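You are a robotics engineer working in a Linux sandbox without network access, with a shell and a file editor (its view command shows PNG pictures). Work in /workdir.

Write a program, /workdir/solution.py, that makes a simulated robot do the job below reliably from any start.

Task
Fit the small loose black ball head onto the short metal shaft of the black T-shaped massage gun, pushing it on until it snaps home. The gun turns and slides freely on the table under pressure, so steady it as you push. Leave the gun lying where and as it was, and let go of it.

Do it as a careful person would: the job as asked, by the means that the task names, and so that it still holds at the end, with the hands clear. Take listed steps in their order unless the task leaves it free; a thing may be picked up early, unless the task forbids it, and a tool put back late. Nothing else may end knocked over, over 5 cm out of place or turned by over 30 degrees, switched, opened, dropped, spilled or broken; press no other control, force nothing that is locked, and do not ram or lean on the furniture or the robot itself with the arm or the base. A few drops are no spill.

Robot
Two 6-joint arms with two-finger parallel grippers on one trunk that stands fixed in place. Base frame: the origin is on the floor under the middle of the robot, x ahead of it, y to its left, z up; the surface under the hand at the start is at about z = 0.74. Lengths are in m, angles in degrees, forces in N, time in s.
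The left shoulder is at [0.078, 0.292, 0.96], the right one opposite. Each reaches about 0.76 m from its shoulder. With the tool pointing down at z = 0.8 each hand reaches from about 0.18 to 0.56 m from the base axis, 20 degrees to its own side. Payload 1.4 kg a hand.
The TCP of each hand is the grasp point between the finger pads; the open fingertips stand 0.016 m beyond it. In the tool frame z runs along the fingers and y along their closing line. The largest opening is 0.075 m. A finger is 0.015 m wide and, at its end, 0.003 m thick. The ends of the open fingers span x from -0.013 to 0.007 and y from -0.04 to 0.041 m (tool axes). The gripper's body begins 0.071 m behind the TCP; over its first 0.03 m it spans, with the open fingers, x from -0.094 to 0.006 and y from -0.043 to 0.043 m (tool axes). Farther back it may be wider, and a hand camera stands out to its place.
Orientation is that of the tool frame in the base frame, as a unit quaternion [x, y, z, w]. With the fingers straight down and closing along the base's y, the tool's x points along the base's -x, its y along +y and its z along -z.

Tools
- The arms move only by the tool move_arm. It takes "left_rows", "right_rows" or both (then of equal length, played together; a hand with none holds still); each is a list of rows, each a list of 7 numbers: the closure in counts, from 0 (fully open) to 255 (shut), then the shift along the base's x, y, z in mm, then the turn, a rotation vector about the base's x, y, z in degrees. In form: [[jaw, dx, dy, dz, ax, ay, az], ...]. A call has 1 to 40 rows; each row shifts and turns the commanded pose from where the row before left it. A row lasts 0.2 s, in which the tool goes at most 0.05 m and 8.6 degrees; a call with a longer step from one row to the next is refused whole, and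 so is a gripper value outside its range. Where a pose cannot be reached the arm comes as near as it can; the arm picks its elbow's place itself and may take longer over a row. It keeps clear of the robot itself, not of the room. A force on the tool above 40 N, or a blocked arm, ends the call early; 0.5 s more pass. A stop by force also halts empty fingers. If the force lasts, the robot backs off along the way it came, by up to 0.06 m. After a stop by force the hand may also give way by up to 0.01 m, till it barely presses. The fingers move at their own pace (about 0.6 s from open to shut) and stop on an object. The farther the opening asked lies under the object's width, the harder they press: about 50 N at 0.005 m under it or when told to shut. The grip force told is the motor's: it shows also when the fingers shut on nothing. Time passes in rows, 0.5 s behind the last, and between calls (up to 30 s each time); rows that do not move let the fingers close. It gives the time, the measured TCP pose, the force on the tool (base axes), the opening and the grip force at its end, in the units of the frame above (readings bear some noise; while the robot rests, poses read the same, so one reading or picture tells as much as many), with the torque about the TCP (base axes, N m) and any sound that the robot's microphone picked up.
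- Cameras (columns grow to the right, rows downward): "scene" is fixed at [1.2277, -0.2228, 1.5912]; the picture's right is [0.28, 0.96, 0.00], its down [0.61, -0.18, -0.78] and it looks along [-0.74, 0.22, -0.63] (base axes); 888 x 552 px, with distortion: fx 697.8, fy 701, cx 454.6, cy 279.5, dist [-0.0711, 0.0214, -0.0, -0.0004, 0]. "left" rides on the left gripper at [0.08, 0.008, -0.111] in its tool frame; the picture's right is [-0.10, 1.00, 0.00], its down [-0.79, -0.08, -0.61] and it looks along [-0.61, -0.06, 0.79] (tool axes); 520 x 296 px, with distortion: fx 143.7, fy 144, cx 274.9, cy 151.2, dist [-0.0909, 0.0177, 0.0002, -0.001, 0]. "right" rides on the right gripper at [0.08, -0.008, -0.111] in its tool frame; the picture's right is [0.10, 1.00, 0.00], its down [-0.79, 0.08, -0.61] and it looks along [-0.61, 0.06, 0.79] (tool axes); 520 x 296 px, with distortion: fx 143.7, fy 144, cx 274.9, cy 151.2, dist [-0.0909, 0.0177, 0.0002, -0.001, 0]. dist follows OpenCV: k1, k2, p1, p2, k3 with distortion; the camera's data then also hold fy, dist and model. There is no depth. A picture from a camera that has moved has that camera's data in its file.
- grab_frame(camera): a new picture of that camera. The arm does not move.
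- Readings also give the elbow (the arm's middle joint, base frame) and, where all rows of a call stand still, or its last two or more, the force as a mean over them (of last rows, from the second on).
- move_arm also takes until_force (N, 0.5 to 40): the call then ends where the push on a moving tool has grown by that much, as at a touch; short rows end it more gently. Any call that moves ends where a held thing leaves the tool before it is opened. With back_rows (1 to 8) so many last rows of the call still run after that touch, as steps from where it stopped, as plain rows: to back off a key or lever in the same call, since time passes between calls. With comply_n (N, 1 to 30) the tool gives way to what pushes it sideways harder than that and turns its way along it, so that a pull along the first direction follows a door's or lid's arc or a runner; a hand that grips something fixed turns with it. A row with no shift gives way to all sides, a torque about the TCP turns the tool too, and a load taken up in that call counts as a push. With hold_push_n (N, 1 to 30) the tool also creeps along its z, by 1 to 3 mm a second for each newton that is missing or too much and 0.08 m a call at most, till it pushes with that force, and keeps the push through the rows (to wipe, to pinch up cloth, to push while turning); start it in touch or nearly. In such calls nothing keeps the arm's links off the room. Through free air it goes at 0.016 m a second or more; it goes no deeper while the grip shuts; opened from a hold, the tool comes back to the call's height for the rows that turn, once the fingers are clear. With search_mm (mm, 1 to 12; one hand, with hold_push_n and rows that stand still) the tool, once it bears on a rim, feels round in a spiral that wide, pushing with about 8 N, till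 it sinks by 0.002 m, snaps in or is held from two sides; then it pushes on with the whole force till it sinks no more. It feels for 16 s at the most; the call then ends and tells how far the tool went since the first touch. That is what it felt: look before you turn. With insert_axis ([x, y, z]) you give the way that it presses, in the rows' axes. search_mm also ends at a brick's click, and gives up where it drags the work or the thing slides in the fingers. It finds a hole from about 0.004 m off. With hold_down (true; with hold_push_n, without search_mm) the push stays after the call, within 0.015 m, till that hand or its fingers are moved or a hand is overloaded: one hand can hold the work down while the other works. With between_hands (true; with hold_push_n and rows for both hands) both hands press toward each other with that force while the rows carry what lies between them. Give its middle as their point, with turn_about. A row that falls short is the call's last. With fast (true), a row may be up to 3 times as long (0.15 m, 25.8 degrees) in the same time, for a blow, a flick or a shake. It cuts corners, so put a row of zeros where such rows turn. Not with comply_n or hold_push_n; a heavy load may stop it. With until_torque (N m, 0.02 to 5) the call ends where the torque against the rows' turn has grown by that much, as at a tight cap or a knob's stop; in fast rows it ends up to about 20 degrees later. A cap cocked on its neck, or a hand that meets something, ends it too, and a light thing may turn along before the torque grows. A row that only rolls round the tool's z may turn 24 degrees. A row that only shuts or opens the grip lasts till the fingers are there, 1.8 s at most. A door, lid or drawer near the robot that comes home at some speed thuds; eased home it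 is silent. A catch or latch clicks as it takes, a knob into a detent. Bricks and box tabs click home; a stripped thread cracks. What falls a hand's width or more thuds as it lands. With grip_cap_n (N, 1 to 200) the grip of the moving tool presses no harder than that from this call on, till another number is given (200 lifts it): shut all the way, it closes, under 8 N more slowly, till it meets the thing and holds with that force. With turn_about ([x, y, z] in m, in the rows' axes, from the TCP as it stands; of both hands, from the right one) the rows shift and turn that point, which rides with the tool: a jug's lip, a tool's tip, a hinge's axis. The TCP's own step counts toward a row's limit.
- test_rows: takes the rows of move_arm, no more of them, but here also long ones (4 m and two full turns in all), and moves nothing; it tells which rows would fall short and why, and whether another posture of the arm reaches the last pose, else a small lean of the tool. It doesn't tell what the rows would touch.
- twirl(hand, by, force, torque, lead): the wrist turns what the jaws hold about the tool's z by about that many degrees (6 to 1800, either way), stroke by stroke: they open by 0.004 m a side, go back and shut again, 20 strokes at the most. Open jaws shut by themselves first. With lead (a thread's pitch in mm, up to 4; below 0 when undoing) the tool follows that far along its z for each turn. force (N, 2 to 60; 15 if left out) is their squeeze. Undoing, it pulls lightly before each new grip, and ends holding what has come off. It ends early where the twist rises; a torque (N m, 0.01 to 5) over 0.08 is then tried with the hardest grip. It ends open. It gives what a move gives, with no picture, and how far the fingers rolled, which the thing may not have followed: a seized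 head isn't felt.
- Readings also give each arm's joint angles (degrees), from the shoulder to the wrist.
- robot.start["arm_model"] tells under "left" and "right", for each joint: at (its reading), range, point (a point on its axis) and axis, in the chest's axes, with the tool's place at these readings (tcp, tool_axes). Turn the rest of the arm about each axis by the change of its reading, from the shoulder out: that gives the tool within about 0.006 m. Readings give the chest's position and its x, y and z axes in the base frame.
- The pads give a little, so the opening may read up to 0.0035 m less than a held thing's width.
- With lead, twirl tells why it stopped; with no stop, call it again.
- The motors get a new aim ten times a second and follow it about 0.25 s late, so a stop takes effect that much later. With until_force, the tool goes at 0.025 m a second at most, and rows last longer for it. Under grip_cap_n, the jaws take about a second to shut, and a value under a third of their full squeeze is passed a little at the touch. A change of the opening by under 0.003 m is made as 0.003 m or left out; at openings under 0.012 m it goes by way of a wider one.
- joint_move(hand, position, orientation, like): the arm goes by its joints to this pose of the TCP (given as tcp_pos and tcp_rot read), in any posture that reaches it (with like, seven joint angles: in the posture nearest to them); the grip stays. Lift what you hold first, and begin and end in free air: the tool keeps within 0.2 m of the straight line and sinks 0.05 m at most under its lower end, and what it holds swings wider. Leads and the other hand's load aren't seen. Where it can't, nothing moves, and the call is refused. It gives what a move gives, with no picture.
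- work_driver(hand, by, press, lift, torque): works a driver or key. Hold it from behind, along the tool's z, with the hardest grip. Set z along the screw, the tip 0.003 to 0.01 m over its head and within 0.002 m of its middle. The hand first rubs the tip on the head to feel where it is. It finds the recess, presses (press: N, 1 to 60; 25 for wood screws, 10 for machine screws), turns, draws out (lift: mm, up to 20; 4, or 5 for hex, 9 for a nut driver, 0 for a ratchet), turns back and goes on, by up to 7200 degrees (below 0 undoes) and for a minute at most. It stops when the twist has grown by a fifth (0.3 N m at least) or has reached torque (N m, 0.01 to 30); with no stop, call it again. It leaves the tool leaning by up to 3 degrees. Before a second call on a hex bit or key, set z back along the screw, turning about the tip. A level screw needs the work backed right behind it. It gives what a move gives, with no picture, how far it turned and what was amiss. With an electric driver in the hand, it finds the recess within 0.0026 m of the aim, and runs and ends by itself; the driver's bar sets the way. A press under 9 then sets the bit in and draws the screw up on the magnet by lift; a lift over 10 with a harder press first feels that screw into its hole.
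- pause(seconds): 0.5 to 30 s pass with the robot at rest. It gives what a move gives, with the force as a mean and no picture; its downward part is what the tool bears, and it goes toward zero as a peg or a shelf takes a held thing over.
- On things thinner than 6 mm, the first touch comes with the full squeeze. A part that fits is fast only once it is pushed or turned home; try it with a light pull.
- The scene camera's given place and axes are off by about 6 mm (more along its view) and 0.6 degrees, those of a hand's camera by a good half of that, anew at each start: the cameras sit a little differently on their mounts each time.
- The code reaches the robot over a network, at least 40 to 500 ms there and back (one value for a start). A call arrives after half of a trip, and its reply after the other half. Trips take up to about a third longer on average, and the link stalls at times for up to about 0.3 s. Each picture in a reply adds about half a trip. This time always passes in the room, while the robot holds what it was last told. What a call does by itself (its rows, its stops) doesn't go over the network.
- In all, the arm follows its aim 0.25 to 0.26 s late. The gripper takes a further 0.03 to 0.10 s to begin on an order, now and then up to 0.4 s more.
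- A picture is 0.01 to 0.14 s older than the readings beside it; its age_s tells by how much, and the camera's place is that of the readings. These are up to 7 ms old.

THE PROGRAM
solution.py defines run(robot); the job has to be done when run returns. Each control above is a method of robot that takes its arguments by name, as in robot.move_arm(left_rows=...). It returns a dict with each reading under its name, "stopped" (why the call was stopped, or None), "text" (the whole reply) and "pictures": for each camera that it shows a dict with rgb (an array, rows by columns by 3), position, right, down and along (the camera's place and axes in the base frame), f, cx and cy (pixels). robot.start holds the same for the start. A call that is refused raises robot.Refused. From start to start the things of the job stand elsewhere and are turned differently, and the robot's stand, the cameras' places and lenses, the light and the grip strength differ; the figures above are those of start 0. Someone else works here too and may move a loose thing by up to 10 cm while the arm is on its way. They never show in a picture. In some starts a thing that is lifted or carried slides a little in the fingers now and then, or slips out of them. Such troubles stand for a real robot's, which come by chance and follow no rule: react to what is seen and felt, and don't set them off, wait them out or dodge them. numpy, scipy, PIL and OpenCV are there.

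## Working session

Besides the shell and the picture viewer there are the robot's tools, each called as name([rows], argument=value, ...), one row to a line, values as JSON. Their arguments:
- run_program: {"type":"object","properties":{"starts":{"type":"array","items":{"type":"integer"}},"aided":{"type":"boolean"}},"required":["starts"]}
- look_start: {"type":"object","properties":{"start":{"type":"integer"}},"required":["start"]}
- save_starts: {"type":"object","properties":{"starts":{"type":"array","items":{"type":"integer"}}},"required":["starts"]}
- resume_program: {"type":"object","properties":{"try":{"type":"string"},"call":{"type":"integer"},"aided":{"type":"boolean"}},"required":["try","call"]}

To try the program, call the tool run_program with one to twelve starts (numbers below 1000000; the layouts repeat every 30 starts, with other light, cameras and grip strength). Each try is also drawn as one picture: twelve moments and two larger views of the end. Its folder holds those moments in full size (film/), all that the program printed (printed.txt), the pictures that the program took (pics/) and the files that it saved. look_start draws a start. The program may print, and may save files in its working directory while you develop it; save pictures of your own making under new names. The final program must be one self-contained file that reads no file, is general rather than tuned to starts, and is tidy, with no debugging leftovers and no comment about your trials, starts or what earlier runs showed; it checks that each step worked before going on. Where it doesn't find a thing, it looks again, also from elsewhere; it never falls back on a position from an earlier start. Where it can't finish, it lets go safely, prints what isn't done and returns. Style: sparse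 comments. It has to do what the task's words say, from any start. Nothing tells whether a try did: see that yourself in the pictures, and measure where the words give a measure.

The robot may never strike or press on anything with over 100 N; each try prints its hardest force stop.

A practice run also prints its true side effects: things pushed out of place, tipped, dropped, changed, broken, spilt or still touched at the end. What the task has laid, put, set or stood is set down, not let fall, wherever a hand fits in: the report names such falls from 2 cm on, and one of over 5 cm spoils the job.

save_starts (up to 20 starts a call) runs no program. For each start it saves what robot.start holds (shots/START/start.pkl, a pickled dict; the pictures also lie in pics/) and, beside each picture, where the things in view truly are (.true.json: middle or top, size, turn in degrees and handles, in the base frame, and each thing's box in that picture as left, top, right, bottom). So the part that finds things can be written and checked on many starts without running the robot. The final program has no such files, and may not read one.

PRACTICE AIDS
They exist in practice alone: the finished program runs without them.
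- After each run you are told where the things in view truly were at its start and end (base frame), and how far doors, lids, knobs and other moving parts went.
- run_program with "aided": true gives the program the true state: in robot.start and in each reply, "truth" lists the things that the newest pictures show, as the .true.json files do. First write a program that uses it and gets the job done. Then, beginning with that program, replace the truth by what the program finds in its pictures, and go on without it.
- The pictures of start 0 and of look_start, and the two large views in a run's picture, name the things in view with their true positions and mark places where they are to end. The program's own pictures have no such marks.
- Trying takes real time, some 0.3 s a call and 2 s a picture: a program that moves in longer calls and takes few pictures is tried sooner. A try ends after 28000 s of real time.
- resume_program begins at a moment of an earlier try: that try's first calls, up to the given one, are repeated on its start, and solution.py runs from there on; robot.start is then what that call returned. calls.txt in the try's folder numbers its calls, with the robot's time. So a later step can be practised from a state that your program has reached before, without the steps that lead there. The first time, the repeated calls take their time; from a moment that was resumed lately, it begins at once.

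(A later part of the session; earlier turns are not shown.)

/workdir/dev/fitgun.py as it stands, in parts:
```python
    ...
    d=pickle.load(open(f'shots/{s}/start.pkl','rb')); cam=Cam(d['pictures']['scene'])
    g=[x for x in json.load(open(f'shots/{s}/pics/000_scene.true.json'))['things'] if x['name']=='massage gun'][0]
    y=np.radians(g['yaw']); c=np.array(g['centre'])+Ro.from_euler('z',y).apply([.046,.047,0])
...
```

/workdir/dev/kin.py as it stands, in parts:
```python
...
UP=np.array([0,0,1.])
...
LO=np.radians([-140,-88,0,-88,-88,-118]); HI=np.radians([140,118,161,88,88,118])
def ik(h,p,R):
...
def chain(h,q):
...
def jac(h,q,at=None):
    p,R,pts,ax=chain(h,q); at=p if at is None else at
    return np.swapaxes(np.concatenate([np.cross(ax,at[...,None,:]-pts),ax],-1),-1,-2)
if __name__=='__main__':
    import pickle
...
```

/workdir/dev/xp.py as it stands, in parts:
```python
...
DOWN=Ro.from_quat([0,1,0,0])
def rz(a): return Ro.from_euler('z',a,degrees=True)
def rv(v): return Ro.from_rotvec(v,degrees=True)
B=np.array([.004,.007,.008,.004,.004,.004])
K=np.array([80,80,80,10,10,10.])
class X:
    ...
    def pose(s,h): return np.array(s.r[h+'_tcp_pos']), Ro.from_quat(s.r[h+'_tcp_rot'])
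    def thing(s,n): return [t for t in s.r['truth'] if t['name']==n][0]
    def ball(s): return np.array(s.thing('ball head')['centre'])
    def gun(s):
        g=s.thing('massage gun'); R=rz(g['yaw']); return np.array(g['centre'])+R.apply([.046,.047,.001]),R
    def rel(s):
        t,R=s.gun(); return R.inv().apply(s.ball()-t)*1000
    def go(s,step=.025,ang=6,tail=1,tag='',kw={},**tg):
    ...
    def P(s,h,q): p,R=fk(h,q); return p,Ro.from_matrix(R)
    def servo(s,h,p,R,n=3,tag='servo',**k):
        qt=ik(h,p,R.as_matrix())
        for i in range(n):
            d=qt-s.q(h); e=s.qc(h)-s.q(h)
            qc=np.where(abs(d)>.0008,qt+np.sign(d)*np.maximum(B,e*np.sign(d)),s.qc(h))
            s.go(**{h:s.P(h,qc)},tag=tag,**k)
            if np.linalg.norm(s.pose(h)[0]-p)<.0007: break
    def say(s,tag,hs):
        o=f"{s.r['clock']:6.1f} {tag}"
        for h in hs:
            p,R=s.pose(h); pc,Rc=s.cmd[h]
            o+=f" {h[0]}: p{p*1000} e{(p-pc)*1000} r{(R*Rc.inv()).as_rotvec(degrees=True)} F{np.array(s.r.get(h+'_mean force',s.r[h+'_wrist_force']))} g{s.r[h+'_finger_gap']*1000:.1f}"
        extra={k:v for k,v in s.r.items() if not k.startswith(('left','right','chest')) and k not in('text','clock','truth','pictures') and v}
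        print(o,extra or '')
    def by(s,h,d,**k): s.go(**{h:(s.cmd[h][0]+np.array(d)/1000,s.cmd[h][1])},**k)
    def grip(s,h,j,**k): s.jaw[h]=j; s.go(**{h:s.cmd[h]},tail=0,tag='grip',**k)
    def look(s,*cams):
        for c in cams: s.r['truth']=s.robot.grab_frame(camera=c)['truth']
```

```bash
cd /workdir; cut -c1-200 runs/006_start3/printed.txt; tail -3 runs/006_start3/calls.txt; ls runs/006_start3/pics/*.png
```

```text
[-24.9  50.4  73.7  15.1 -17.   70.5] [ 25.9  46.9  81.    6.3  16.1 -59.8]
   2.8  r: p[ 417.2 -109.1  819.6] e[-2.8  0.9  4.6] r[ 0.2 -0.1  0. ] F[-5.2 -1.3 -0.2] g75.0 
   4.0 servo r: p[ 419.  -111.4  784.1] e[0.7 3.  8. ] r[ 0.6 -0.7 -0.1] F[-1.  -0.3  2.4] g75.0 
   5.1 servo r: p[ 419.5 -111.8  782.3] e[-1.4  1.5  4.8] r[ 0.4 -0.3 -0.2] F[-5.1 -0.9  1.4] g75.0 
   6.1 servo r: p[ 421.4 -109.8  785.1] e[-4.9 -2.7 -5.5] r[-0.6  1.2 -0.2] F[-2.1 -0.6 -1.4] g75.0 
   7.3 servo r: p[ 421.2 -111.   759.4] e[1.4 0.9 6.7] r[ 0.1 -0.8  0.3] F[-0.1  0.2  1.5] g75.0 
   8.3 servo r: p[ 419.6 -110.4  756.8] e[ 0.6 -1.7  6. ] r[ 0.1 -0.5  0.1] F[-4.5 -1.8  2.5] g75.0 
   9.4 servo r: p[ 421.1 -111.2  756.9] e[-2.6  0.3  6.1] r[0.1 0.4 0.4] F[1.6 0.8 2.2] g75.0 
  11.1 grip r: p[ 422.5 -110.3  756.7] e[-1.2  1.2  5.9] r[0.2 0.2 0.2] F[-2.7 -1.   1.9] g25.5 
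ball in tool [ 2.5 -5.7  0.7]
  12.5  r: p[ 419.  -112.   783.1] e[-4.7 -0.5 -7.7] r[-0.3  1.1  0.2] F[ 1.   0.4 -1.5] g25.5 
  16.9  l: p[515.   99.7 825. ] e[-3.8 -0.4  3.4] r[-0.1  0.1  0.2] F[-5.6  0.8  1.2] g75.0 
  18.1 servo l: p[527.3  86.9 795.5] e[-2.   2.8  3.1] r[-0.1  0.2 -0.2] F[-3.8  1.9  1.1] g75.0 
  19.1 servo l: p[526.9  86.1 795.9] e[ 0.5  1.2 -1.9] r[ 0.1  0.3 -0.3] F[ 2.9 -1.7  0.3] g75.0 
  20.5 servo l: p[538.7  68.7 773. ] e[-1.4  2.5 11.4] r[-0.   0.1  0.3] F[-6.8  3.7  4.7] g75.0 
  21.6 servo l: p[539.1  68.8 771.7] e[ 0.7  3.4 21.3] r[-0.1  0.1  1. ] F[-7.   4.   9.6] g75.0 
  22.6 servo l: p[539.2  68.8 771.4] e[ 4.5  2.3 32.4] r[-0.5 -0.1  1.5] F[-1.7  2.8 13.6] g75.0 
  23.9 grip l: p[516.3  69.4 759.9] e[-18.4   2.9  20.9] r[-0.5  5.   1. ] F[-5.7  3.9 14.9] g0.0 
{'name': 'massage gun', 'centre': [0.455, -0.044, 0.76], 'size': [0.118, 0.136, 0.042], 'yaw': -108.0, 'tilt': 1, 'foot_top_z': [0.737, 0.782]}
  28.6  r: p[519.6 -85.9 782.4] e[-5.  -3.2 -4.6] r[-0.6  1.  -0.3] F[ 5.1  2.2 -1.1] g28.0 
rel [23.8 -8.8 12. ]
  30.0 servo r: p[ 528.  -103.2  773.3] e[0.4 0.2 7.8] r[ 0.1 -0.9 -0.2] F[-1.9  0.8  1.8] g28.3 
  31.1 servo r: p[ 526.5 -101.8  767.8] e[-1.  -3.   5.3] r[-0.1 -0.6 -0. ] F[-4.2 -2.   1.5] g28.3 
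  32.1 servo r: p[ 528.9 -101.1  770.3] e[-7.1 -3.8 -9.3] r[-0.4  1.1  0.2] F[-1.1  0.1 -1.5] g28.3 
rel [40.5  0.1  0. ]
  33.2 servo r: p[531.1 -91.1 774.8] e[-3.9 -2.8  0.5] r[0.2 0.4 0.4] F[-0.9 -1.5  1.2] g28.3 
  34.3 servo r: p[524.  -94.3 767.8] e[ 2.4 -0.1  6.8] r[ 0.5 -0.9  0.2] F[ 1.8 -0.3  2.5] g28.3 
  35.3 servo r: p[525.7 -95.8 768.4] e[-1.5 -1.2  4.7] r[-0.1 -0.5 -0.1] F[-2.9 -1.1  1.7] g28.3 
rel [34.3 -2.5 -1. ]
  36.5 servo r: p[529.5 -91.2 769.4] e[-1.1 -2.4  3.6] r[-0.3 -0.4 -0.1] F[-2.5 -0.8  1.2] g28.3 
  37.5 servo r: p[528.2 -94.  768.9] e[ 2.4  1.1 -1.1] r[-0.1 -0.8  0.2] F[ 4.1  2.4 -1.7] g28.3 
  38.5 servo r: p[526.7 -92.5 768.4] e[1.3 0.3 1.9] r[ 0.4 -1.   0.2] F[-0.8 -1.6  0.5] g28.3 
rel [32.4 -0.4 -1. ]
  39.7 servo r: p[525.9 -92.  768.5] e[ 0.6 -1.8  0.8] r[ 0.2 -0.7  0.2] F[-3.2 -0.9 -0.4] g28.3 
  40.7 servo r: p[528.7 -90.  770.4] e[-2.5 -2.4 -0.6] r[-0.2  0.2 -0.1] F[-1.2 -0.8  0.6] g28.3 
  41.8 servo r: p[527.  -92.3 768.5] e[4.3 2.  5.5] r[ 0.4 -1.2 -0.2] F[3.7 1.3 1.8] g28.3 
rel [30.4 -1.2 -1. ]
39 41.9 s grab_frame
40 42.1 s grab_frame
41 42.3 s grab_frame
runs/006_start3/pics/000_left.png
runs/006_start3/pics/000_right.png
runs/006_start3/pics/000_scene.png
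runs/006_start3/pics/011_right.png
runs/006_start3/pics/017_left.png
runs/006_start3/pics/022_left.png
runs/006_start3/pics/024_left.png
runs/006_start3/pics/025_scene.png
runs/006_start3/pics/027_right.png
runs/006_start3/pics/032_right.png
runs/006_start3/pics/037_right.png
runs/006_start3/pics/041_right.png
runs/006_start3/pics/046_right.png
runs/006_start3/pics/047_left.png
runs/006_start3/pics/048_scene.png
```

```bash
cd /workdir; cat > dev/sheet.py <<'E'
import sys,cv2,numpy as np,glob,os
# sheet.py run [cols] [scale] names...
d=glob.glob(f'/workdir/runs/{sys.argv[1]}*')[0]+'/pics/'; cols=int(sys.argv[2]); sc=float(sys.argv[3])
names=sys.argv[4:] or ['']
fs=[f for n in names for f in sorted(glob.glob(d+f'*{n}*.png' if not n[:1].isdigit() else d+f'{n}*.png'))]
ims=[]
for f in fs:
    im=cv2.imread(f); im=cv2.resize(im,(int(520*sc),int(296*sc)),interpolation=cv2.INTER_AREA if im.shape[1]>520*sc else cv2.INTER_CUBIC)
    im=np.clip((im/255.)**.75*290,0,255).astype(np.uint8)
    cv2.putText(im,os.path.basename(f)[:-4],(3,16),0,.55,(0,0,255),2); ims.append(im)
while len(ims)%cols: ims.append(ims[0]*0)
cv2.imwrite('/workdir/dev/v.png',np.vstack([np.hstack(ims[i:i+cols]) for i in range(0,len(ims),cols)]))
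E
python3 dev/sheet.py 006 3 1.1 011 017 022 024 025 041 046 047 048
```

```text
(no output)
```

View /workdir/dev/v.png

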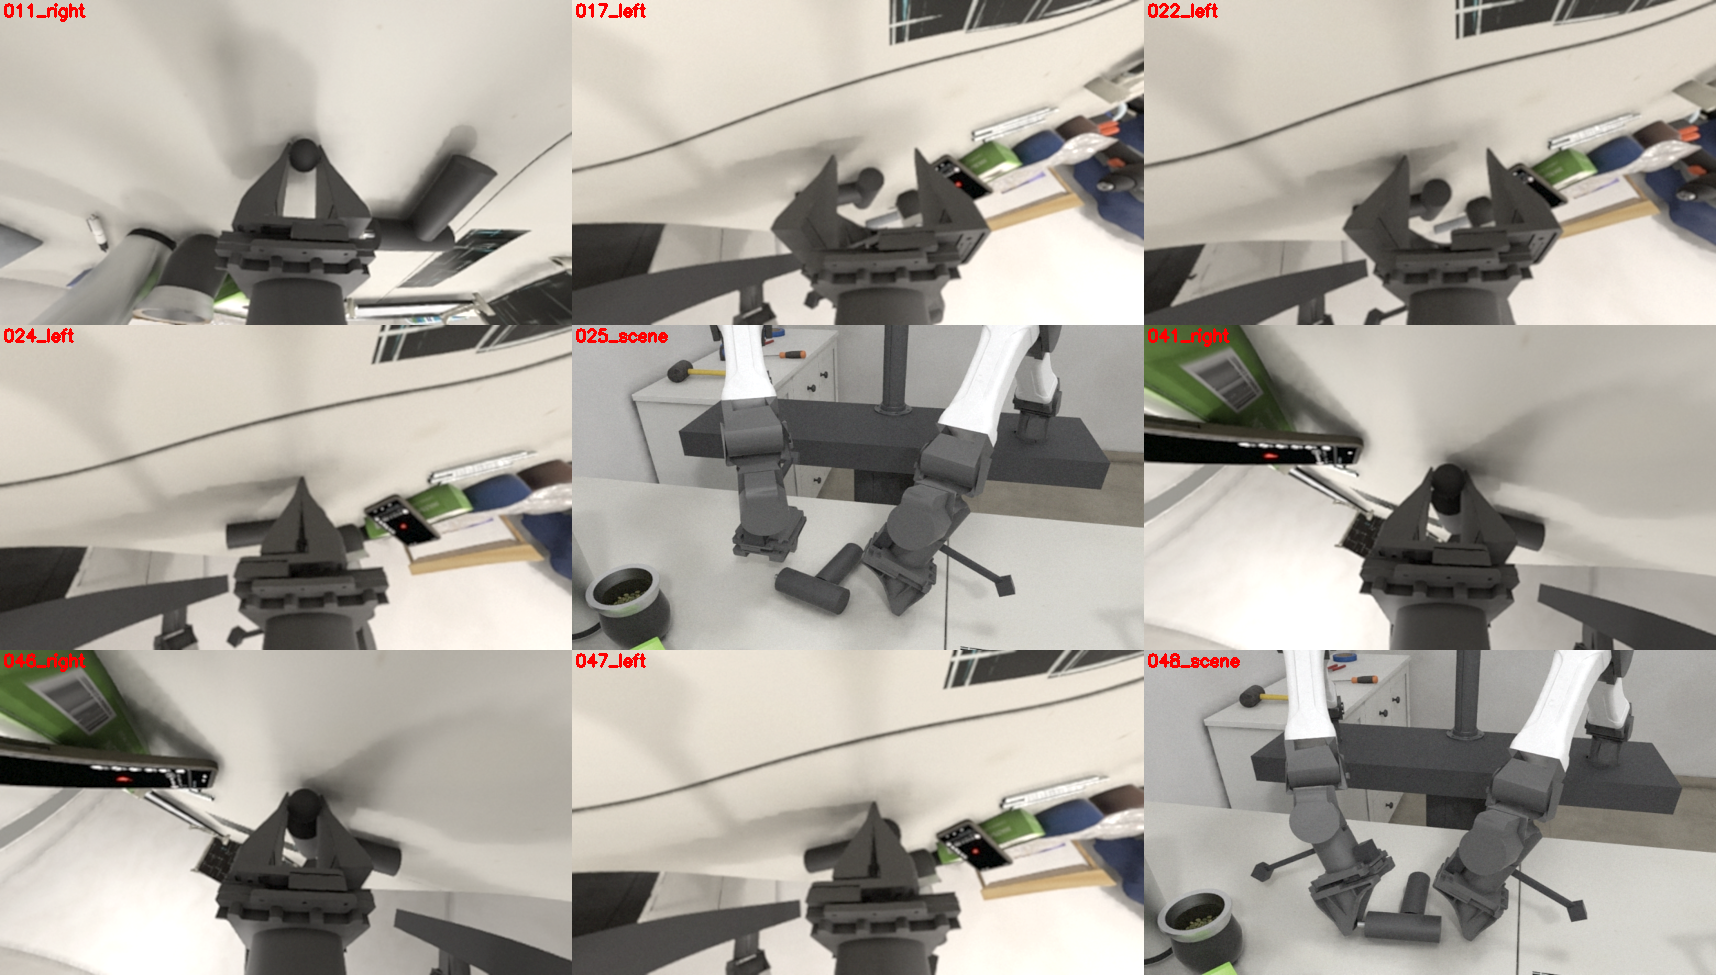

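View /workdir/runs/006_start3/film.png

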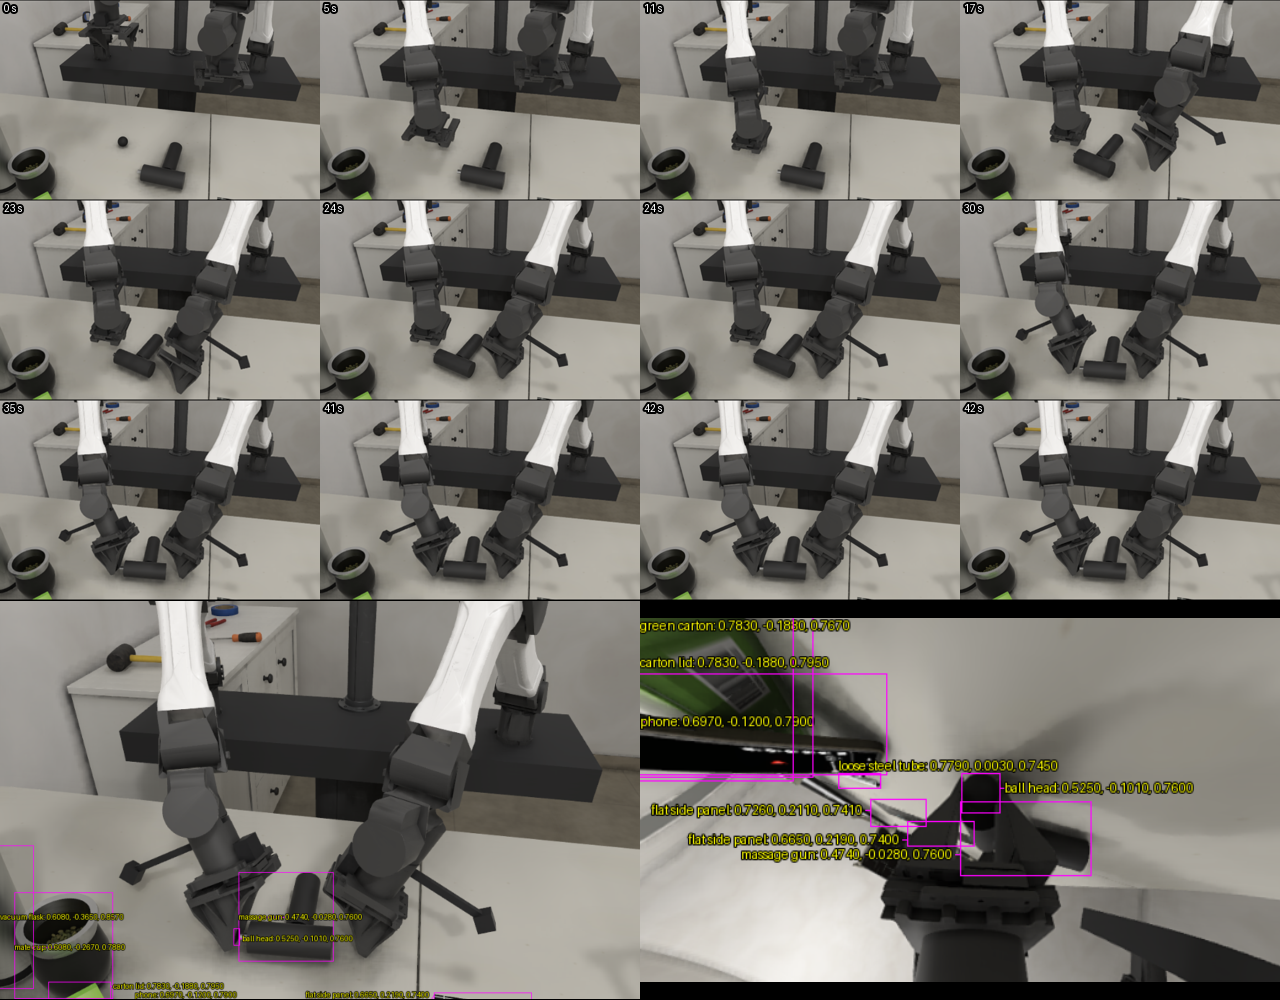

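```bash
cd /workdir; cat > solution.py <<'E'
import sys; sys.path.insert(0,'/workdir/dev')
from xp import *
def run(robot):
    x=X(robot); ball=x.ball(); t,G=x.gun(); ax=G.apply([1,0,0])
    Rh=G*rv([20,0,0])*rv([0,-25,0])*rz(0)*DOWN
    ph=t+G.apply([-.092,0,.001])
    for z in(.16,.13,.11,.09,.075):
        x.go(left=(ph+[0,0,z],Rh)); x.look('scene'); print(x.thing('massage gun'))
    x.go(left=(ph+[0,0,.16],Rh))
E
```

```text
(no output)
```

run_program(starts=[3], aided=true)

```text
start 3: the program ran to its end; ended at 11 s after 11 calls; force stops 0; side effects: none; picture: runs/007_start3/film.png
truly, at the start (base frame, m): massage gun middle [0.487, 0.027, 0.76], turned -95.0 degrees; ball head middle [0.42, -0.11, 0.755], turned -90.0 degrees; flat side panel middle [0.665, 0.219, 0.74], its own corners [[0.559, 0.277, 0.74], [0.557, 0.165, 0.74], [0.772, 0.161, 0.74], [0.774, 0.273, 0.74]], 100% lying open; flask cup middle [0.608, -0.365, 0.972], turned -70.0 degrees; mate cup middle [0.608, -0.267, 0.788], turned -90.0 degrees; vacuum flask middle [0.608, -0.365, 0.857], turned -70.0 degrees; flat side panel middle [0.726, 0.211, 0.741], its own corners [[0.622, 0.273, 0.741], [0.615, 0.162, 0.741], [0.83, 0.148, 0.74], [0.837, 0.26, 0.74]], 100% lying open; inner tier steel tube middle [0.617, 0.502, 0.951], turned -164.0 degrees; panel sleeve middle [0.616, 0.506, 0.951], turned -164.0 degrees; phone middle [0.697, -0.12, 0.79], turned -130.0 degrees
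truly, at the end (base frame, m): massage gun middle [0.487, 0.027, 0.76], turned -95.0 degrees; flat side panel middle [0.665, 0.219, 0.74], its own corners [[0.559, 0.277, 0.74], [0.557, 0.165, 0.74], [0.772, 0.161, 0.74], [0.774, 0.273, 0.74]], 100% lying open; ball head middle [0.42, -0.11, 0.755], turned -90.0 degrees; phone middle [0.697, -0.12, 0.79], turned -130.0 degrees; flat side panel middle [0.726, 0.211, 0.741], its own corners [[0.622, 0.273, 0.741], [0.615, 0.162, 0.741], [0.83, 0.148, 0.74], [0.837, 0.26, 0.74]], 100% lying open; loose steel tube middle [0.779, 0.003, 0.745], turned -90.0 degrees; loose steel tube middle [0.791, -0.022, 0.745], turned -92.0 degrees; loose steel tube middle [0.82, -0.01, 0.745], turned -92.0 degrees; loose steel tube middle [0.825, -0.042, 0.745], turned -92.0 degrees; mate cup middle [0.608, -0.267, 0.788], turned -90.0 degrees; flask cup middle [0.608, -0.365, 0.972], turned -70.0 degrees; carton lid middle [0.783, -0.188, 0.795], turned to -0.0 degrees (shut 0.0, open 170.0); green carton middle [0.783, -0.188, 0.767], turned -130.0 degrees; vacuum flask middle [0.608, -0.365, 0.857], turned -70.0 degrees; inner tier steel tube middle [0.617, 0.502, 0.951], turned -164.0 degrees; panel sleeve middle [0.616, 0.506, 0.951], turned -164.0 degrees
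truly, parts that move: carton lid turns from 0 (shut) to 170 (open) degrees: -0 at the start, -0 to -0 on the way, -0 at the end
   4.4  l: p[535.   69.3 924. ] e[-2.8  0.6  2. ] r[-0.   0.   0.4] F[-4.5  2.1 -1.1] g75.0 
{'name': 'massage gun', 'centre': [0.487, 0.027, 0.76], 'size': [0.118, 0.136, 0.042], 'yaw': -95.0, 'tilt': 1, 'foot_top_z': [0.737, 0.782]}
   5.8  l: p[538.8  67.2 899.9] e[ 1.  -1.5  7.9] r[-0.3 -0.6  0.3] F[-0.1 -0.5  1.8] g75.0 
{'name': 'massage gun', 'centre': [0.487, 0.027, 0.76], 'size': [0.118, 0.136, 0.042], 'yaw': -95.0, 'tilt': 1, 'foot_top_z': [0.737, 0.782]}
   7.0  l: p[538.3  67.6 879.5] e[ 0.5 -1.1  7.5] r[-0.3 -0.5  0.4] F[0.3 0.2 2.2] g75.0 
{'name': 'massage gun', 'centre': [0.487, 0.027, 0.76], 'size': [0.118, 0.136, 0.042], 'yaw': -95.0, 'tilt': 1, 'foot_top_z': [0.737, 0.782]}
   8.2  l: p[537.8  67.6 859. ] e[-0.  -1.1  7. ] r[-0.3 -0.5  0.4] F[ 0.8 -1.4  1.1] g75.0 
{'name': 'massage gun', 'centre': [0.487, 0.027, 0.76], 'size': [0.118, 0.136, 0.042], 'yaw': -95.0, 'tilt': 1, 'foot_top_z': [0.737, 0.782]}
   9.4  l: p[538.2  67.2 844.2] e[ 0.4 -1.5  7.2] r[-0.2 -0.5  0.3] F[-0.9 -0.5  0.8] g75.0 
{'name': 'massage gun', 'centre': [0.487, 0.027, 0.76], 'size': [0.118, 0.136, 0.042], 'yaw': -95.0, 'tilt': 1, 'foot_top_z': [0.737, 0.782]}
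  11.2  l: p[535.6  69.5 912.5] e[-2.2  0.8 -9.5] r[0.4 0.8 0.3] F[-0.4 -0.3 -2. ] g75.0
```

```bash
cd /workdir; cat > solution.py <<'E'
import sys; sys.path.insert(0,'/workdir/dev')
from xp import *
def run(robot):
    x=X(robot); x.look('scene'); print(x.thing('massage gun')); t,G=x.gun(); ax=G.apply([1,0,0])
    Rh=G*rv([20,0,0])*rv([0,-25,0])*rz(0)*DOWN
    ph=t+G.apply([-.092,0,.001])
    p0,R0=x.cmd['left']; p1=ph-Rh.apply([0,0,.07]); w=(Rh*R0.inv()).as_rotvec()
    for f in(.3,.5,.6,.7,.8,.9,1):
        x.go(left=(p0+(p1-p0)*f,Ro.from_rotvec(w*f)*R0)); print(x.thing('massage gun'))
    x.go(left=(p1+[0,0,.1],Rh))
E
head -13 runs/006_start3/calls.txt
```

```text
1 2.8 s move_arm
2 4.0 s move_arm
3 5.1 s move_arm
4 6.1 s move_arm
5 7.3 s move_arm
6 8.3 s move_arm
7 9.4 s move_arm
8 11.1 s move_arm
9 11.2 s grab_frame
10 12.5 s move_arm
11 16.9 s move_arm
12 18.1 s move_arm
13 19.1 s move_arm
```

resume_program(try="006_start3", call=10, aided=true)

```text
start 3: the program ran to its end; ended at 24 s after 9 calls; force stops 0; side effects: gun head is still touched; picture: runs/008_start3/film.png
truly, at the start (base frame, m): massage gun middle [0.487, 0.027, 0.76], turned -95.0 degrees; ball head middle [0.42, -0.11, 0.755], turned -90.0 degrees; flat side panel middle [0.665, 0.219, 0.74], its own corners [[0.559, 0.277, 0.74], [0.557, 0.165, 0.74], [0.772, 0.161, 0.74], [0.774, 0.273, 0.74]], 100% lying open; flask cup middle [0.608, -0.365, 0.972], turned -70.0 degrees; mate cup middle [0.608, -0.267, 0.788], turned -90.0 degrees; vacuum flask middle [0.608, -0.365, 0.857], turned -70.0 degrees; flat side panel middle [0.726, 0.211, 0.741], its own corners [[0.622, 0.273, 0.741], [0.615, 0.162, 0.741], [0.83, 0.148, 0.74], [0.837, 0.26,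 0.74]], 100% lying open; inner tier steel tube middle [0.617, 0.502, 0.951], turned -164.0 degrees; panel sleeve middle [0.616, 0.506, 0.951], turned -164.0 degrees; phone middle [0.697, -0.12, 0.79], turned -130.0 degrees
truly, at the end (base frame, m): massage gun middle [0.455, -0.044, 0.76], turned -108.0 degrees; ball head middle [0.418, -0.117, 0.782], turned -90.0 degrees; mate cup middle [0.608, -0.267, 0.788], turned -90.0 degrees; flat side panel middle [0.665, 0.219, 0.74], its own corners [[0.559, 0.277, 0.74], [0.557, 0.165, 0.74], [0.772, 0.161, 0.74], [0.774, 0.273, 0.74]], 100% lying open; phone middle [0.697, -0.12, 0.79], turned -130.0 degrees; flat side panel middle [0.726, 0.211, 0.741], its own corners [[0.622, 0.273, 0.741], [0.615, 0.162, 0.741], [0.83, 0.148, 0.74], [0.837, 0.26, 0.74]], 100% lying open; vacuum flask middle [0.608, -0.365, 0.857], turned -70.0 degrees; flask cup middle [0.608, -0.365, 0.972], turned -70.0 degrees; carton lid middle [0.783, -0.188, 0.795], turned to -0.0 degrees (shut 0.0, open 170.0); green carton middle [0.783, -0.188, 0.767], turned -130.0 degrees; pen middle [0.6, -0.46, 0.745], turned -30.0 degrees; black case middle [0.745, -0.366, 0.767], turned -130.0 degrees; inner tier steel tube middle [0.617, 0.502, 0.951], turned -164.0 degrees; panel sleeve middle [0.616, 0.506, 0.951], turned -164.0 degrees; inner tier side panel middle [0.616, 0.506, 0.85], its own corners [[0.6, 0.56, 0.758], [0.632, 0.452, 0.758], [0.632, 0.452, 0.942], [0.6, 0.56, 0.942]], 5% lying open; panel sleeve middle [0.616, 0.506, 0.748], turned -164.0 degrees
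truly, parts that move: carton lid turns from 0 (shut) to 170 (open) degrees: -0 at the start, -0 to -0 on the way, -0 at the end
{'name': 'massage gun', 'centre': [0.487, 0.027, 0.76], 'size': [0.118, 0.136, 0.042], 'yaw': -95.0, 'tilt': 1, 'foot_top_z': [0.737, 0.782]}
  14.7  l: p[416.5 126.4 907.8] e[1.4 1.5 3.9] r[ 0.  -0.4  0.3] F[ 2.7 -0.4  2.5] g75.0 
{'name': 'massage gun', 'centre': [0.487, 0.027, 0.76], 'size': [0.118, 0.136, 0.042], 'yaw': -95.0, 'tilt': 1, 'foot_top_z': [0.737, 0.782]}
  16.3  l: p[446.2 118.9 885. ] e[1.5 1.1 4.6] r[-0.1 -0.5  0.5] F[-0.5  1.7  0.5] g75.0 
{'name': 'massage gun', 'centre': [0.487, 0.027, 0.76], 'size': [0.118, 0.136, 0.042], 'yaw': -95.0, 'tilt': 1, 'foot_top_z': [0.737, 0.782]}
  17.6  l: p[461.4 113.1 874.6] e[ 1.8 -1.2  6. ] r[-0.1 -0.6  0.6] F[-0.5 -0.9  1.5] g75.0 
{'name': 'massage gun', 'centre': [0.487, 0.027, 0.76], 'size': [0.118, 0.136, 0.042], 'yaw': -95.0, 'tilt': 1, 'foot_top_z': [0.737, 0.782]}
  18.8  l: p[475.2 108.5 861.9] e[ 0.8 -2.2  5. ] r[-0.2 -0.4  0. ] F[ 1.7 -1.5  1.8] g75.0 
{'name': 'massage gun', 'centre': [0.487, 0.027, 0.76], 'size': [0.118, 0.136, 0.042], 'yaw': -95.0, 'tilt': 1, 'foot_top_z': [0.737, 0.782]}
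  20.0  l: p[490.7 105.7 851.1] e[ 1.5 -1.5  6. ] r[-0.2 -0.7  0.1] F[-2.8  0.8  1.7] g75.0 
{'name': 'massage gun', 'centre': [0.456, -0.041, 0.76], 'size': [0.118, 0.136, 0.042], 'yaw': -108.0, 'tilt': 1, 'foot_top_z': [0.737, 0.782]}
  21.2  l: p[503.5 102.6 839. ] e[-0.5 -1.   5.6] r[-0.  -0.5  0.1] F[-1.3  0.3  1.3] g75.0 
{'name': 'massage gun', 'centre': [0.455, -0.044, 0.76], 'size': [0.118, 0.136, 0.042], 'yaw': -108.0, 'tilt': 1, 'foot_top_z': [0.737, 0.782]}
  22.4  l: p[515.5  99.8 823.8] e[-3.3 -0.3  2.2] r[ 0.1 -0.1  0.3] F[-4.5  1.2  0.8] g75.0 
{'name': 'massage gun', 'centre': [0.455, -0.044, 0.76], 'size': [0.118, 0.136, 0.042], 'yaw': -108.0, 'tilt': 1, 'foot_top_z': [0.737, 0.782]}
  24.0  l: p[515.  100.1 912.4] e[-3.8  0.  -9.2] r[0.6 1.  0.1] F[-0.8  0.3 -2.3] g75.0
```

```bash
cd /workdir; cat > dev/plan0.py <<'E'
import sys; sys.path.insert(0,'/workdir/dev')
from kin import *
import itertools
TABLE=.74
def hand_spheres(h,g):
    S=[]
    for s in(1,-1):
        S+=[(-.003,s*(g+.002),.010,.007),(-.004,s*(g+.004),-.004,.010),(-.008,s*(g+.009),-.022,.014),(-.010,s*(g+.012),-.04,.016),(-.036,s*(g+.010),-.04,.014)]
        S+=[(x,s*(g+.016),-.062,.018) for x in(-.012,-.045,-.078)]
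        S+=[(x,s*.022,-.084,.026) for x in(-.02,-.07)]
    c=.008 if h=='left' else -.008
    S+=[(-.044,0,-.12,.034),(-.044,0,-.166,.04),(.01,0,-.114,.013),(.04,0,-.116,.013),(.062,c,-.118,.013),(.087,c,-.12,.02)]
    return np.array(S)
def spheres(h,q,g):
    p,R,pts,ax=chain(h,q); H=hand_spheres(h,g)
    C=[p[...,None,:]+H[:,:3]@np.swapaxes(R,-1,-2)]; r=list(H[:,3])
    S,E,P,W=(pts[...,i,:] for i in(1,2,3,4))
    for c,rr in [(W+.065*ax[...,4,:],.042),(P,.048),((P+W)/2+.03*ax[...,4,:],.04)]+[(E+(P-E)*f+.02*UP,.045) for f in(0,.25,.5,.75)]+[(S+(E-S)*f,.045) for f in(.3,.55,.8)]:
        C.append(c[...,None,:]); r.append(rr)
    return np.concatenate(C,-2),np.array(r)
def cyl_dist(P,a,b,r):
    a=np.array(a);b=np.array(b);L=np.linalg.norm(b-a);u=(b-a)/L; s=(P-a)@u
    dr=np.linalg.norm(P-a-s[...,None]*u,axis=-1)-r; ds=abs(s-L/2)-L/2
    return np.minimum(np.maximum(dr,ds),0)+np.hypot(np.maximum(dr,0),np.maximum(ds,0))
BAR=([-.105,0,0],[0,0,0],.021); HAN=([-.06,0,0],[-.06,-.115,0],.018)
DN=np.diag([-1.,1,-1])
def orient(head,lean,side,twist=0):
    # head: direction of tool x (camera side); lean>0: top leans toward camera side
    e=np.stack(np.broadcast_arrays(head+180,side,-np.array(lean),twist),-1).astype(float)
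    return (Ro.from_euler('ZXY',e[...,:3],degrees=True)*Ro.from_euler('z',e[...,3:],degrees=True)).as_matrix()@DN
def margin(q): return np.nan_to_num(np.min(np.minimum(q-LO,HI-q)-np.radians([0,0,12,0,10,0]),-1),nan=-1)
def options(h,t,G,role):
    if role=='hold':
        A=np.array([(x,y,hd,l,s) for x,y,hd in[(-.092,0,0),(-.06,-.04,90),(-.06,-.06,90),(-.06,-.085,90),(-.06,-.07,270),(-.06,-.09,270),(-.097,0,180)] for l in range(-25,46,5) for s in range(-20,21,10)])
        R=orient(A[:,2],A[:,3],A[:,4]); p=np.c_[A[:,:2],0*A[:,0]]-R[:,:,2]*.006; g=.03
    else:
        A=np.array([(.016,0,hd,l,s,tw) for hd in(180,0) for l in range(-30,46,5) for s in range(-40,41,10) for tw in(-15,0,15)])
        R=orient(A[:,2],A[:,3],A[:,4],A[:,5]); p=np.c_[A[:,:2],0*A[:,0]]-R@[-.002,0,.005]; g=.014
    p=p@G.T+t; R=G@R; q=ik(h,p,R); ok=margin(q)>np.radians(6)
    A,p,R,q=A[ok],p[ok],R[ok],q[ok]
    C,r=spheres(h,q,g); Cg=(C-t)@G
    tab=C[...,2]-r-TABLE; tip=np.zeros(len(r),bool); tip[[0,1,10,11]]=True
    gd=np.minimum(cyl_dist(Cg,*BAR),cyl_dist(Cg,*HAN))-r
    ok=(tab[:,tip].min(1)>.001)&(tab[:,~tip].min(1)>.008)&(gd.min(1)>.002)
    return A[ok],p[ok],R[ok],q[ok],C[ok],r
def pairs(t,G,H,B):
    a=options(H,t,G,'hold'); b=options(B,t,G,'ball')
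    if not len(a[0]) or not len(b[0]): return a,b,np.zeros((len(a[0]),len(b[0])))
    from scipy.spatial.distance import cdist
    Cb=b[4].reshape(-1,3)
    D=np.array([((cdist(c,Cb)-a[5][:,None]).min(0).reshape(len(b[0]),-1)-b[5]).min(1) for c in a[4]])
    return a,b,D
if __name__=='__main__':
    import json
    for s in range(30):
        g=[x for x in json.load(open(f'shots/{s}/pics/000_scene.true.json'))['things'] if x['name']=='massage gun'][0]
        G=Ro.from_euler('z',g['yaw'],degrees=True).as_matrix(); t=np.array(g['centre'])+G@[.046,.047,.001]
        o=f"{s:2d} {np.round(t[:2],2)} {g['yaw']:5.0f} "
        for H,B in(('left','right'),('right','left')):
            a,b,D=pairs(t,G,H,B); o+=f' | hold {H[0]} {len(a[0]):3d} {len(b[0]):3d}:'
            for nm,ha in(('bar',a[0][:,1]==0),('han',a[0][:,1]<0)):
                for nb,hb in(('T',b[0][:,2]==180),('A',b[0][:,2]==0)):
                    d=D[np.ix_(ha,hb)]; o+=f' {nm}{nb} '+(f'{d.max()*1000:4.0f}' if d.size and d.max()>0 else '   -')
        print(o)
E
time python3 dev/plan0.py
```

```text
 0 [0.54 0.23]    27  | hold l 149   0: barT    - barA    - hanT    - hanA    - | hold r  22  57: barT   61 barA    - hanT   73 hanA    -
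 1 [ 0.42 -0.02]   -71  | hold l 190 207: barT   83 barA   70 hanT   71 hanA   67 | hold r 120  54: barT    - barA    - hanT   66 hanA    -
 2 [0.38 0.28]    11  | hold l 170   0: barT    - barA    - hanT    - hanA    - | hold r  53 176: barT   55 barA    - hanT   73 hanA    -
 3 [ 0.53 -0.02]   -95  | hold l 115 104: barT   78 barA   67 hanT   68 hanA   58 | hold r  60  24: barT    - barA    - hanT    7 hanA    -
 4 [0.37 0.11]  -149  | hold l 131 113: barT    - barA   81 hanT    - hanA   70 | hold r  32 230: barT    - barA    6 hanT    6 hanA    -
 5 [0.39 0.18]    59  | hold l 205   0: barT    - barA    - hanT    - hanA    - | hold r 130 235: barT   83 barA   50 hanT   70 hanA   63
 6 [0.44 0.07]  -107  | hold l 170 104: barT    - barA   81 hanT    - hanA   69 | hold r  74 166: barT    - barA    - hanT   35 hanA   31
 7 [0.3  0.11]   167  | hold l 241 199: barT   66 barA   71 hanT   71 hanA   70 | hold r  91 106: barT    - barA   47 hanT    - hanA   61
 8 [0.6  0.04]  -109  | hold l  68  32: barT    - barA   49 hanT    - hanA   46 | hold r   7  51: barT    - barA    - hanT    - hanA    -
 9 [0.5  0.06]  -110  | hold l 139  75: barT    - barA   81 hanT    - hanA   69 | hold r  26 133: barT    - barA    - hanT   19 hanA   20
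10 [0.45 0.24]    13  | hold l 182   0: barT    - barA    - hanT    - hanA    - | hold r  48 131: barT   69 barA    - hanT   73 hanA    -
11 [0.44 0.24]    66  | hold l 200   0: barT    - barA    - hanT    - hanA    - | hold r  33 200: barT   83 barA   48 hanT   65 hanA   35
12 [0.34 0.14]   178  | hold l 231 135: barT   71 barA   71 hanT   70 hanA   70 | hold r  44 112: barT    - barA    8 hanT    - hanA   40
13 [0.37 0.06]  -116  | hold l 161 123: barT    - barA   81 hanT    - hanA   68 | hold r 142 208: barT    1 barA    5 hanT   34 hanA   31
14 [0.43 0.1 ]   -62  | hold l 179 131: barT   83 barA   70 hanT   66 hanA   66 | hold r  75 108: barT    - barA    - hanT   66 hanA    -
15 [0.4  0.05]   -55  | hold l 244 213: barT   83 barA   70 hanT   69 hanA   66 | hold r 120 109: barT    7 barA    - hanT   72 hanA    -
16 [0.34 0.22]   122  | hold l 185  17: barT   22 barA    - hanT   53 hanA    - | hold r  60 126: barT   78 barA   81 hanT   54 hanA   26
17 [0.44 0.2 ]     2  | hold l 192   2: barT    - barA    - hanT    - hanA    - | hold r  72 127: barT   61 barA    - hanT   73 hanA    -
18 [0.48 0.1 ]   128  | hold l  65  69: barT    2 barA    1 hanT   37 hanA   26 | hold r  24 121: barT    - barA   62 hanT    - hanA   55
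19 [0.38 0.14]   139  | hold l 203 102: barT   42 barA   38 hanT   70 hanA   70 | hold r  75 121: barT    - barA   62 hanT    - hanA   54
20 [0.4  0.14]    46  | hold l 200  11: barT    - barA    - hanT    4 hanA    - | hold r 191 193: barT   83 barA   45 hanT   73 hanA   70
21 [0.48 0.12]   -83  | hold l 163  71: barT   84 barA   73 hanT   48 hanA   46 | hold r  32 106: barT    - barA    - hanT   45 hanA   26
22 [0.5  0.12]   -89  | hold l 170  63: barT   84 barA   73 hanT   48 hanA   46 | hold r  24 108: barT    - barA    - hanT   33 hanA   33
23 [0.28 0.15]   135  | hold l 223 101: barT   36 barA   33 hanT   70 hanA   66 | hold r 144  76: barT    - barA   81 hanT    - hanA   32
24 [0.52 0.24]    -7  | hold l 245   0: barT    - barA    - hanT    - hanA    - | hold r  26  66: barT    - barA    - hanT   73 hanA    -
25 [0.28 0.02]   143  | hold l 252 236: barT   60 barA   48 hanT   72 hanA   70 | hold r 178 124: barT    - barA   81 hanT    - hanA   68
26 [0.53 0.13]    10  | hold l 143   0: barT    - barA    - hanT    - hanA    - | hold r  74  38: barT   48 barA    - hanT   73 hanA    -
27 [0.64 0.13]   -85  | hold l  80   1: barT    - barA   67 hanT    - hanA   17 | hold r   1  22: barT    - barA    - hanT    - hanA    -
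28 [0.55 0.03]   -77  | hold l 119  87: barT   83 barA   70 hanT   43 hanA   38 | hold r  55  22: barT    - barA    - hanT   25 hanA    -
29 [0.57 0.16]   -18  | hold l 235   0: barT    - barA    - hanT    - hanA    - | hold r  43  20: barT    - barA    - hanT   70 hanA    -
real	0m3.810s
user	0m3.340s
sys	0m0.554s
```

```bash
cd /workdir; cat > dev/logs.py <<'E'
import sys; sys.path.insert(0,'/workdir/dev')
from kin import *
import pickle,glob
np.set_printoptions(precision=2,suppress=True,linewidth=200)
L=pickle.load(open(glob.glob(f'runs/{sys.argv[1]}*/log.pkl')[0],'rb')); last={}
for h,tag,qc,q,F in L:
    tau=-jac(h,q).T@F
    print(h[0],tag.ljust(6),'moved',(q-last.get(h,q))*1000,'e',(qc-q)*1000,'tau',tau); last[h]=q
E
python3 dev/logs.py 006
```

```text
r        moved [0. 0. 0. 0. 0. 0.] e [ -3.48  18.55 -13.51  -1.52  -2.76  -3.49] tau [-0.48 -0.87 -1.81 -1.31 -0.18  0.01]
r servo  moved [ -5.83  69.21  27.66 -87.07  -2.02  -3.83] e [-3.55 23.35 -6.12 -0.96 -4.74 -5.55] tau [-0.04  0.74  0.08 -0.35 -0.15 -0.03]
r servo  moved [-1.24  8.6  -7.43  3.3  -0.13 -1.24] e [ -2.31  19.54 -14.69   3.74  -4.61  -5.86] tau [-0.58 -0.32 -1.46 -1.23 -0.3  -0.02]
r servo  moved [  4.58   0.61 -14.61   9.42  -4.35  -3.4 ] e [  1.11 -11.41  -6.77  -5.67  -0.26  -2.46] tau [-0.15 -0.88 -0.97 -0.42 -0.09 -0.  ]
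r servo  moved [ -4.38  35.41  45.47 -91.51   3.86   3.6 ] e [-2.51 20.25 -6.05 -0.39  3.88  3.49] tau [-0.06  0.54  0.23 -0.1  -0.1  -0.04]
r servo  moved [  2.55  13.09 -11.2   10.67   1.46  -1.46] e [  2.94  20.4  -10.86  -1.39   2.42   4.95] tau [-0.2   0.02 -1.29 -1.23 -0.14  0.07]
r servo  moved [ -3.04   5.65 -11.06   8.07  -0.97   0.96] e [ -2.02  14.75  -2.65 -17.46  -4.61   4.93] tau [-0.02  1.28  1.11  0.4  -0.12 -0.  ]
r grip   moved [ 0.1   1.83 -3.51 -2.79  0.13  4.1 ] e [ -2.12  12.92   0.86 -14.67  -4.74   0.83] tau [-0.14  0.21 -0.65 -0.72 -0.1   0.03]
r        moved [  0.69 -46.45 -25.12  90.3   -2.24   0.71] e [ -2.81 -15.98  -7.62   3.97  -2.5    0.12] tau [ 0.04 -0.33  0.15  0.38 -0.   -0.02]
l        moved [0. 0. 0. 0. 0. 0.] e [  4.06  17.53 -15.01  -1.01  -1.84   7.39] tau [ 0.71 -0.24 -1.59 -1.2   0.26  0.28]
l servo  moved [-15.37 112.09 -64.8  -48.06   5.1  -10.  ] e [-5.45 13.79 -9.32 -9.71  6.37 -6.25] tau [-0.06 -0.18 -1.2  -0.88  0.01  0.14]
l servo  moved [-2.91 -3.24  5.82 -6.89  3.6  -1.16] e [-3.99 -7.5   7.87 -8.53  5.13 -7.33] tau [ 0.23  0.63  1.22  0.72  0.07 -0.17]
l servo  moved [-25.29 101.9  -81.08 -36.7   15.57 -35.7 ] e [ -3.29  32.2   -8.47 -24.1    0.09   2.94] tau [-0.06  0.87 -1.41 -1.35  0.12  0.17]
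l servo  moved [  2.05   7.19 -10.53   9.76  -5.     1.81] e [ -5.34  50.21   2.06 -49.42  -4.04  12.47] tau [-0.18  3.01 -0.29 -1.25  0.14  0.22]
l servo  moved [ 0.76  1.44 -1.71  1.18 -2.15  0.37] e [ -7.44  66.78  19.77 -75.93  -1.89  20.56] tau [-0.9   5.63  2.44 -0.09  0.01  0.16]
l grip   moved [ -5.16   1.26  20.76  54.32 -36.37 -13.21] e [  -2.28   65.52   -0.98 -130.24   34.47   33.77] tau [-0.51  5.76  1.6  -0.58  0.12  0.21]
r        moved [  -23.1   -129.25   329.99  -757.52   297.09 -1517.39] e [  0.23  -0.76 -10.51  -7.84   5.26  -3.83] tau [0.16 0.37 1.64 1.03 0.1  0.11]
r servo  moved [-45.27  14.52  31.66 -62.18  27.01 -43.86] e [ -2.08  23.54 -14.21   6.74   6.09  -3.13] tau [-0.73  0.57 -0.04 -0.16 -0.24 -0.07]
r servo  moved [  2.63  17.43 -14.94  14.72   3.11  -0.98] e [  3.28  22.65 -21.49   6.6    3.82   5.85] tau [ 0.08 -0.13 -1.28 -0.83  0.04 -0.09]
r servo  moved [ 0.16 -1.59 -5.8  -0.28 -2.01  2.42] e [  3.12  -6.31 -22.96   6.89  -4.26   5.27] tau [-0.28 -0.92 -0.83 -0.38 -0.07 -0.06]
r servo  moved [ 16.96   0.84 -15.3   -4.28  -2.88  14.93] e [  5.76  12.74 -19.    -1.14 -11.75   7.46] tau [ 0.46  0.3  -0.18 -0.2   0.1   0.01]
r servo  moved [  3.69   1.27  20.68  -1.64 -13.05   3.94] e [ 3.84 17.21 -8.71  8.5  -6.18  5.7 ] tau [0.42 1.31 1.14 0.41 0.07 0.11]
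r servo  moved [-4.81  1.49 -6.    5.64  3.03 -5.63] e [ -1.12  20.19 -19.43   7.37   6.53  -0.12] tau [-0.03  0.23 -0.66 -0.5  -0.   -0.12]
r servo  moved [  4.16   7.91 -12.15 -10.84   3.7    3.29] e [  1.43  16.11 -15.14   2.36   6.04   3.42] tau [-0.19  0.03 -0.68 -0.5  -0.06 -0.05]
r servo  moved [-4.59 -5.36 12.72 -6.51  1.62 -1.29] e [-1.98 -5.73 -0.44 16.87  4.42  4.71] tau [-0.24  0.07  1.27  0.85 -0.01  0.12]
r servo  moved [ 4.94  0.24 -0.22  3.65 -3.36  0.38] e [  1.08   8.03 -16.21  26.09  -2.75   4.33] tau [ 0.54  0.09 -0.26 -0.14  0.11  0.01]
r servo  moved [ 2.18  1.26 -7.6  14.17 -2.22  1.72] e [  4.65   6.77 -15.56  18.78  -3.51   8.1 ] tau [-0.31 -0.72 -1.26 -0.66 -0.12 -0.05]
r servo  moved [  2.64  -0.04  -1.91 -13.63  -4.52   9.88] e [  2.01   6.81 -13.65   2.32   1.01   2.  ] tau [ 0.07  0.01 -0.37 -0.26  0.02  0.01]
r servo  moved [-4.72 -1.21 10.24 -4.23  6.31 -6.67] e [-1.27  8.01  0.32 14.55  2.7  -3.43] tau [0.22 1.45 1.85 0.87 0.07 0.07]
```

```bash
cd /workdir; python3 - <<'E'
s=open('dev/xp.py').read()
a=s.index("    def servo("); b=s.index("    def say(")
s=s[:a]+'''    def servo(s,h,p,R,n=4,tag='servo',tol=.0008,**k):
        for i in range(n):
            q=s.q(h); e=s.qc(h)-q; p0,R0=s.pose(h); J=jac(h,q)
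            if np.linalg.norm(p0-p)<tol: break
            if np.linalg.norm(p0-p)>.008: d=ik(h,p,R.as_matrix())-q
            else:
                w=np.array([1,.5,.5,1,1,.3]); d=w*(np.linalg.pinv(J[:3]*w)@(p-p0))
            lever=np.linalg.norm(J[:3],axis=0)
            en=np.where(d>0,np.maximum(BP,np.minimum(e,BP+.02)),np.minimum(BM,np.maximum(e,BM-.02)))
            qc=np.where(abs(d)*np.maximum(lever,.1)>.0003,q+d+en,q+e)
            s.go(**{h:s.P(h,qc)},tag=tag,**k)
'''+s[b:]
s=s.replace("B=np.array([.004,.007,.008,.004,.004,.004])","BP=np.array([.003,.018,.002,.005,.004,.004]);BM=np.array([-.003,-.009,-.014,-.005,-.004,-.004])")
open('dev/xp.py','w').write(s)
E
cat > solution.py <<'E'
import sys; sys.path.insert(0,'/workdir/dev')
from xp import *
from plan0 import *
def run(robot):
    x=X(robot); ball=x.ball(); t,G=x.gun(); ax=G.apply([1,0,0])
    Rh=G*Ro.from_matrix(orient(0,-20,0)); Rb=G*Ro.from_matrix(orient(180,-20,0))
    ph=t+G.apply([-.092,0,.002]); pb=t+G.apply([.05,0,.006])
    print(np.degrees(ik('left',ph,Rh.as_matrix())),np.degrees(ik('right',pb,Rb.as_matrix())))
    x.go(right=(ball+[0,0,.06],DOWN))
    x.servo('right',ball+[0.0,0,.003],DOWN,n=2,tol=.002)
    x.grip('right',255); x.look('right'); print('ball in tool',x.pose('right')[1].inv().apply(x.ball()-x.pose('right')[0])*1000)
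    x.by('right',[0,-40,40])
    x.go(left=(ph+[0,0,.07],Rh)); x.look('left'); print(x.thing('massage gun'))
    x.servo('left',ph,Rh,n=2,tol=.002); x.look('left')
    x.grip('left',255); x.look('left','scene'); print(x.thing('massage gun'))
    x.go(right=(pb+ax*.02+[0,0,.01],Rb))
    for i,gx in enumerate((40,33,32)):
        print('rel',x.rel()); t,G=x.gun()
        x.servo('right',x.pose('right')[0]+G.apply(np.array([gx,0,0])-x.rel())/1000,Rb)
    x.look('right','left','scene'); print('rel',x.rel())
E
```

```text
(no output)
```

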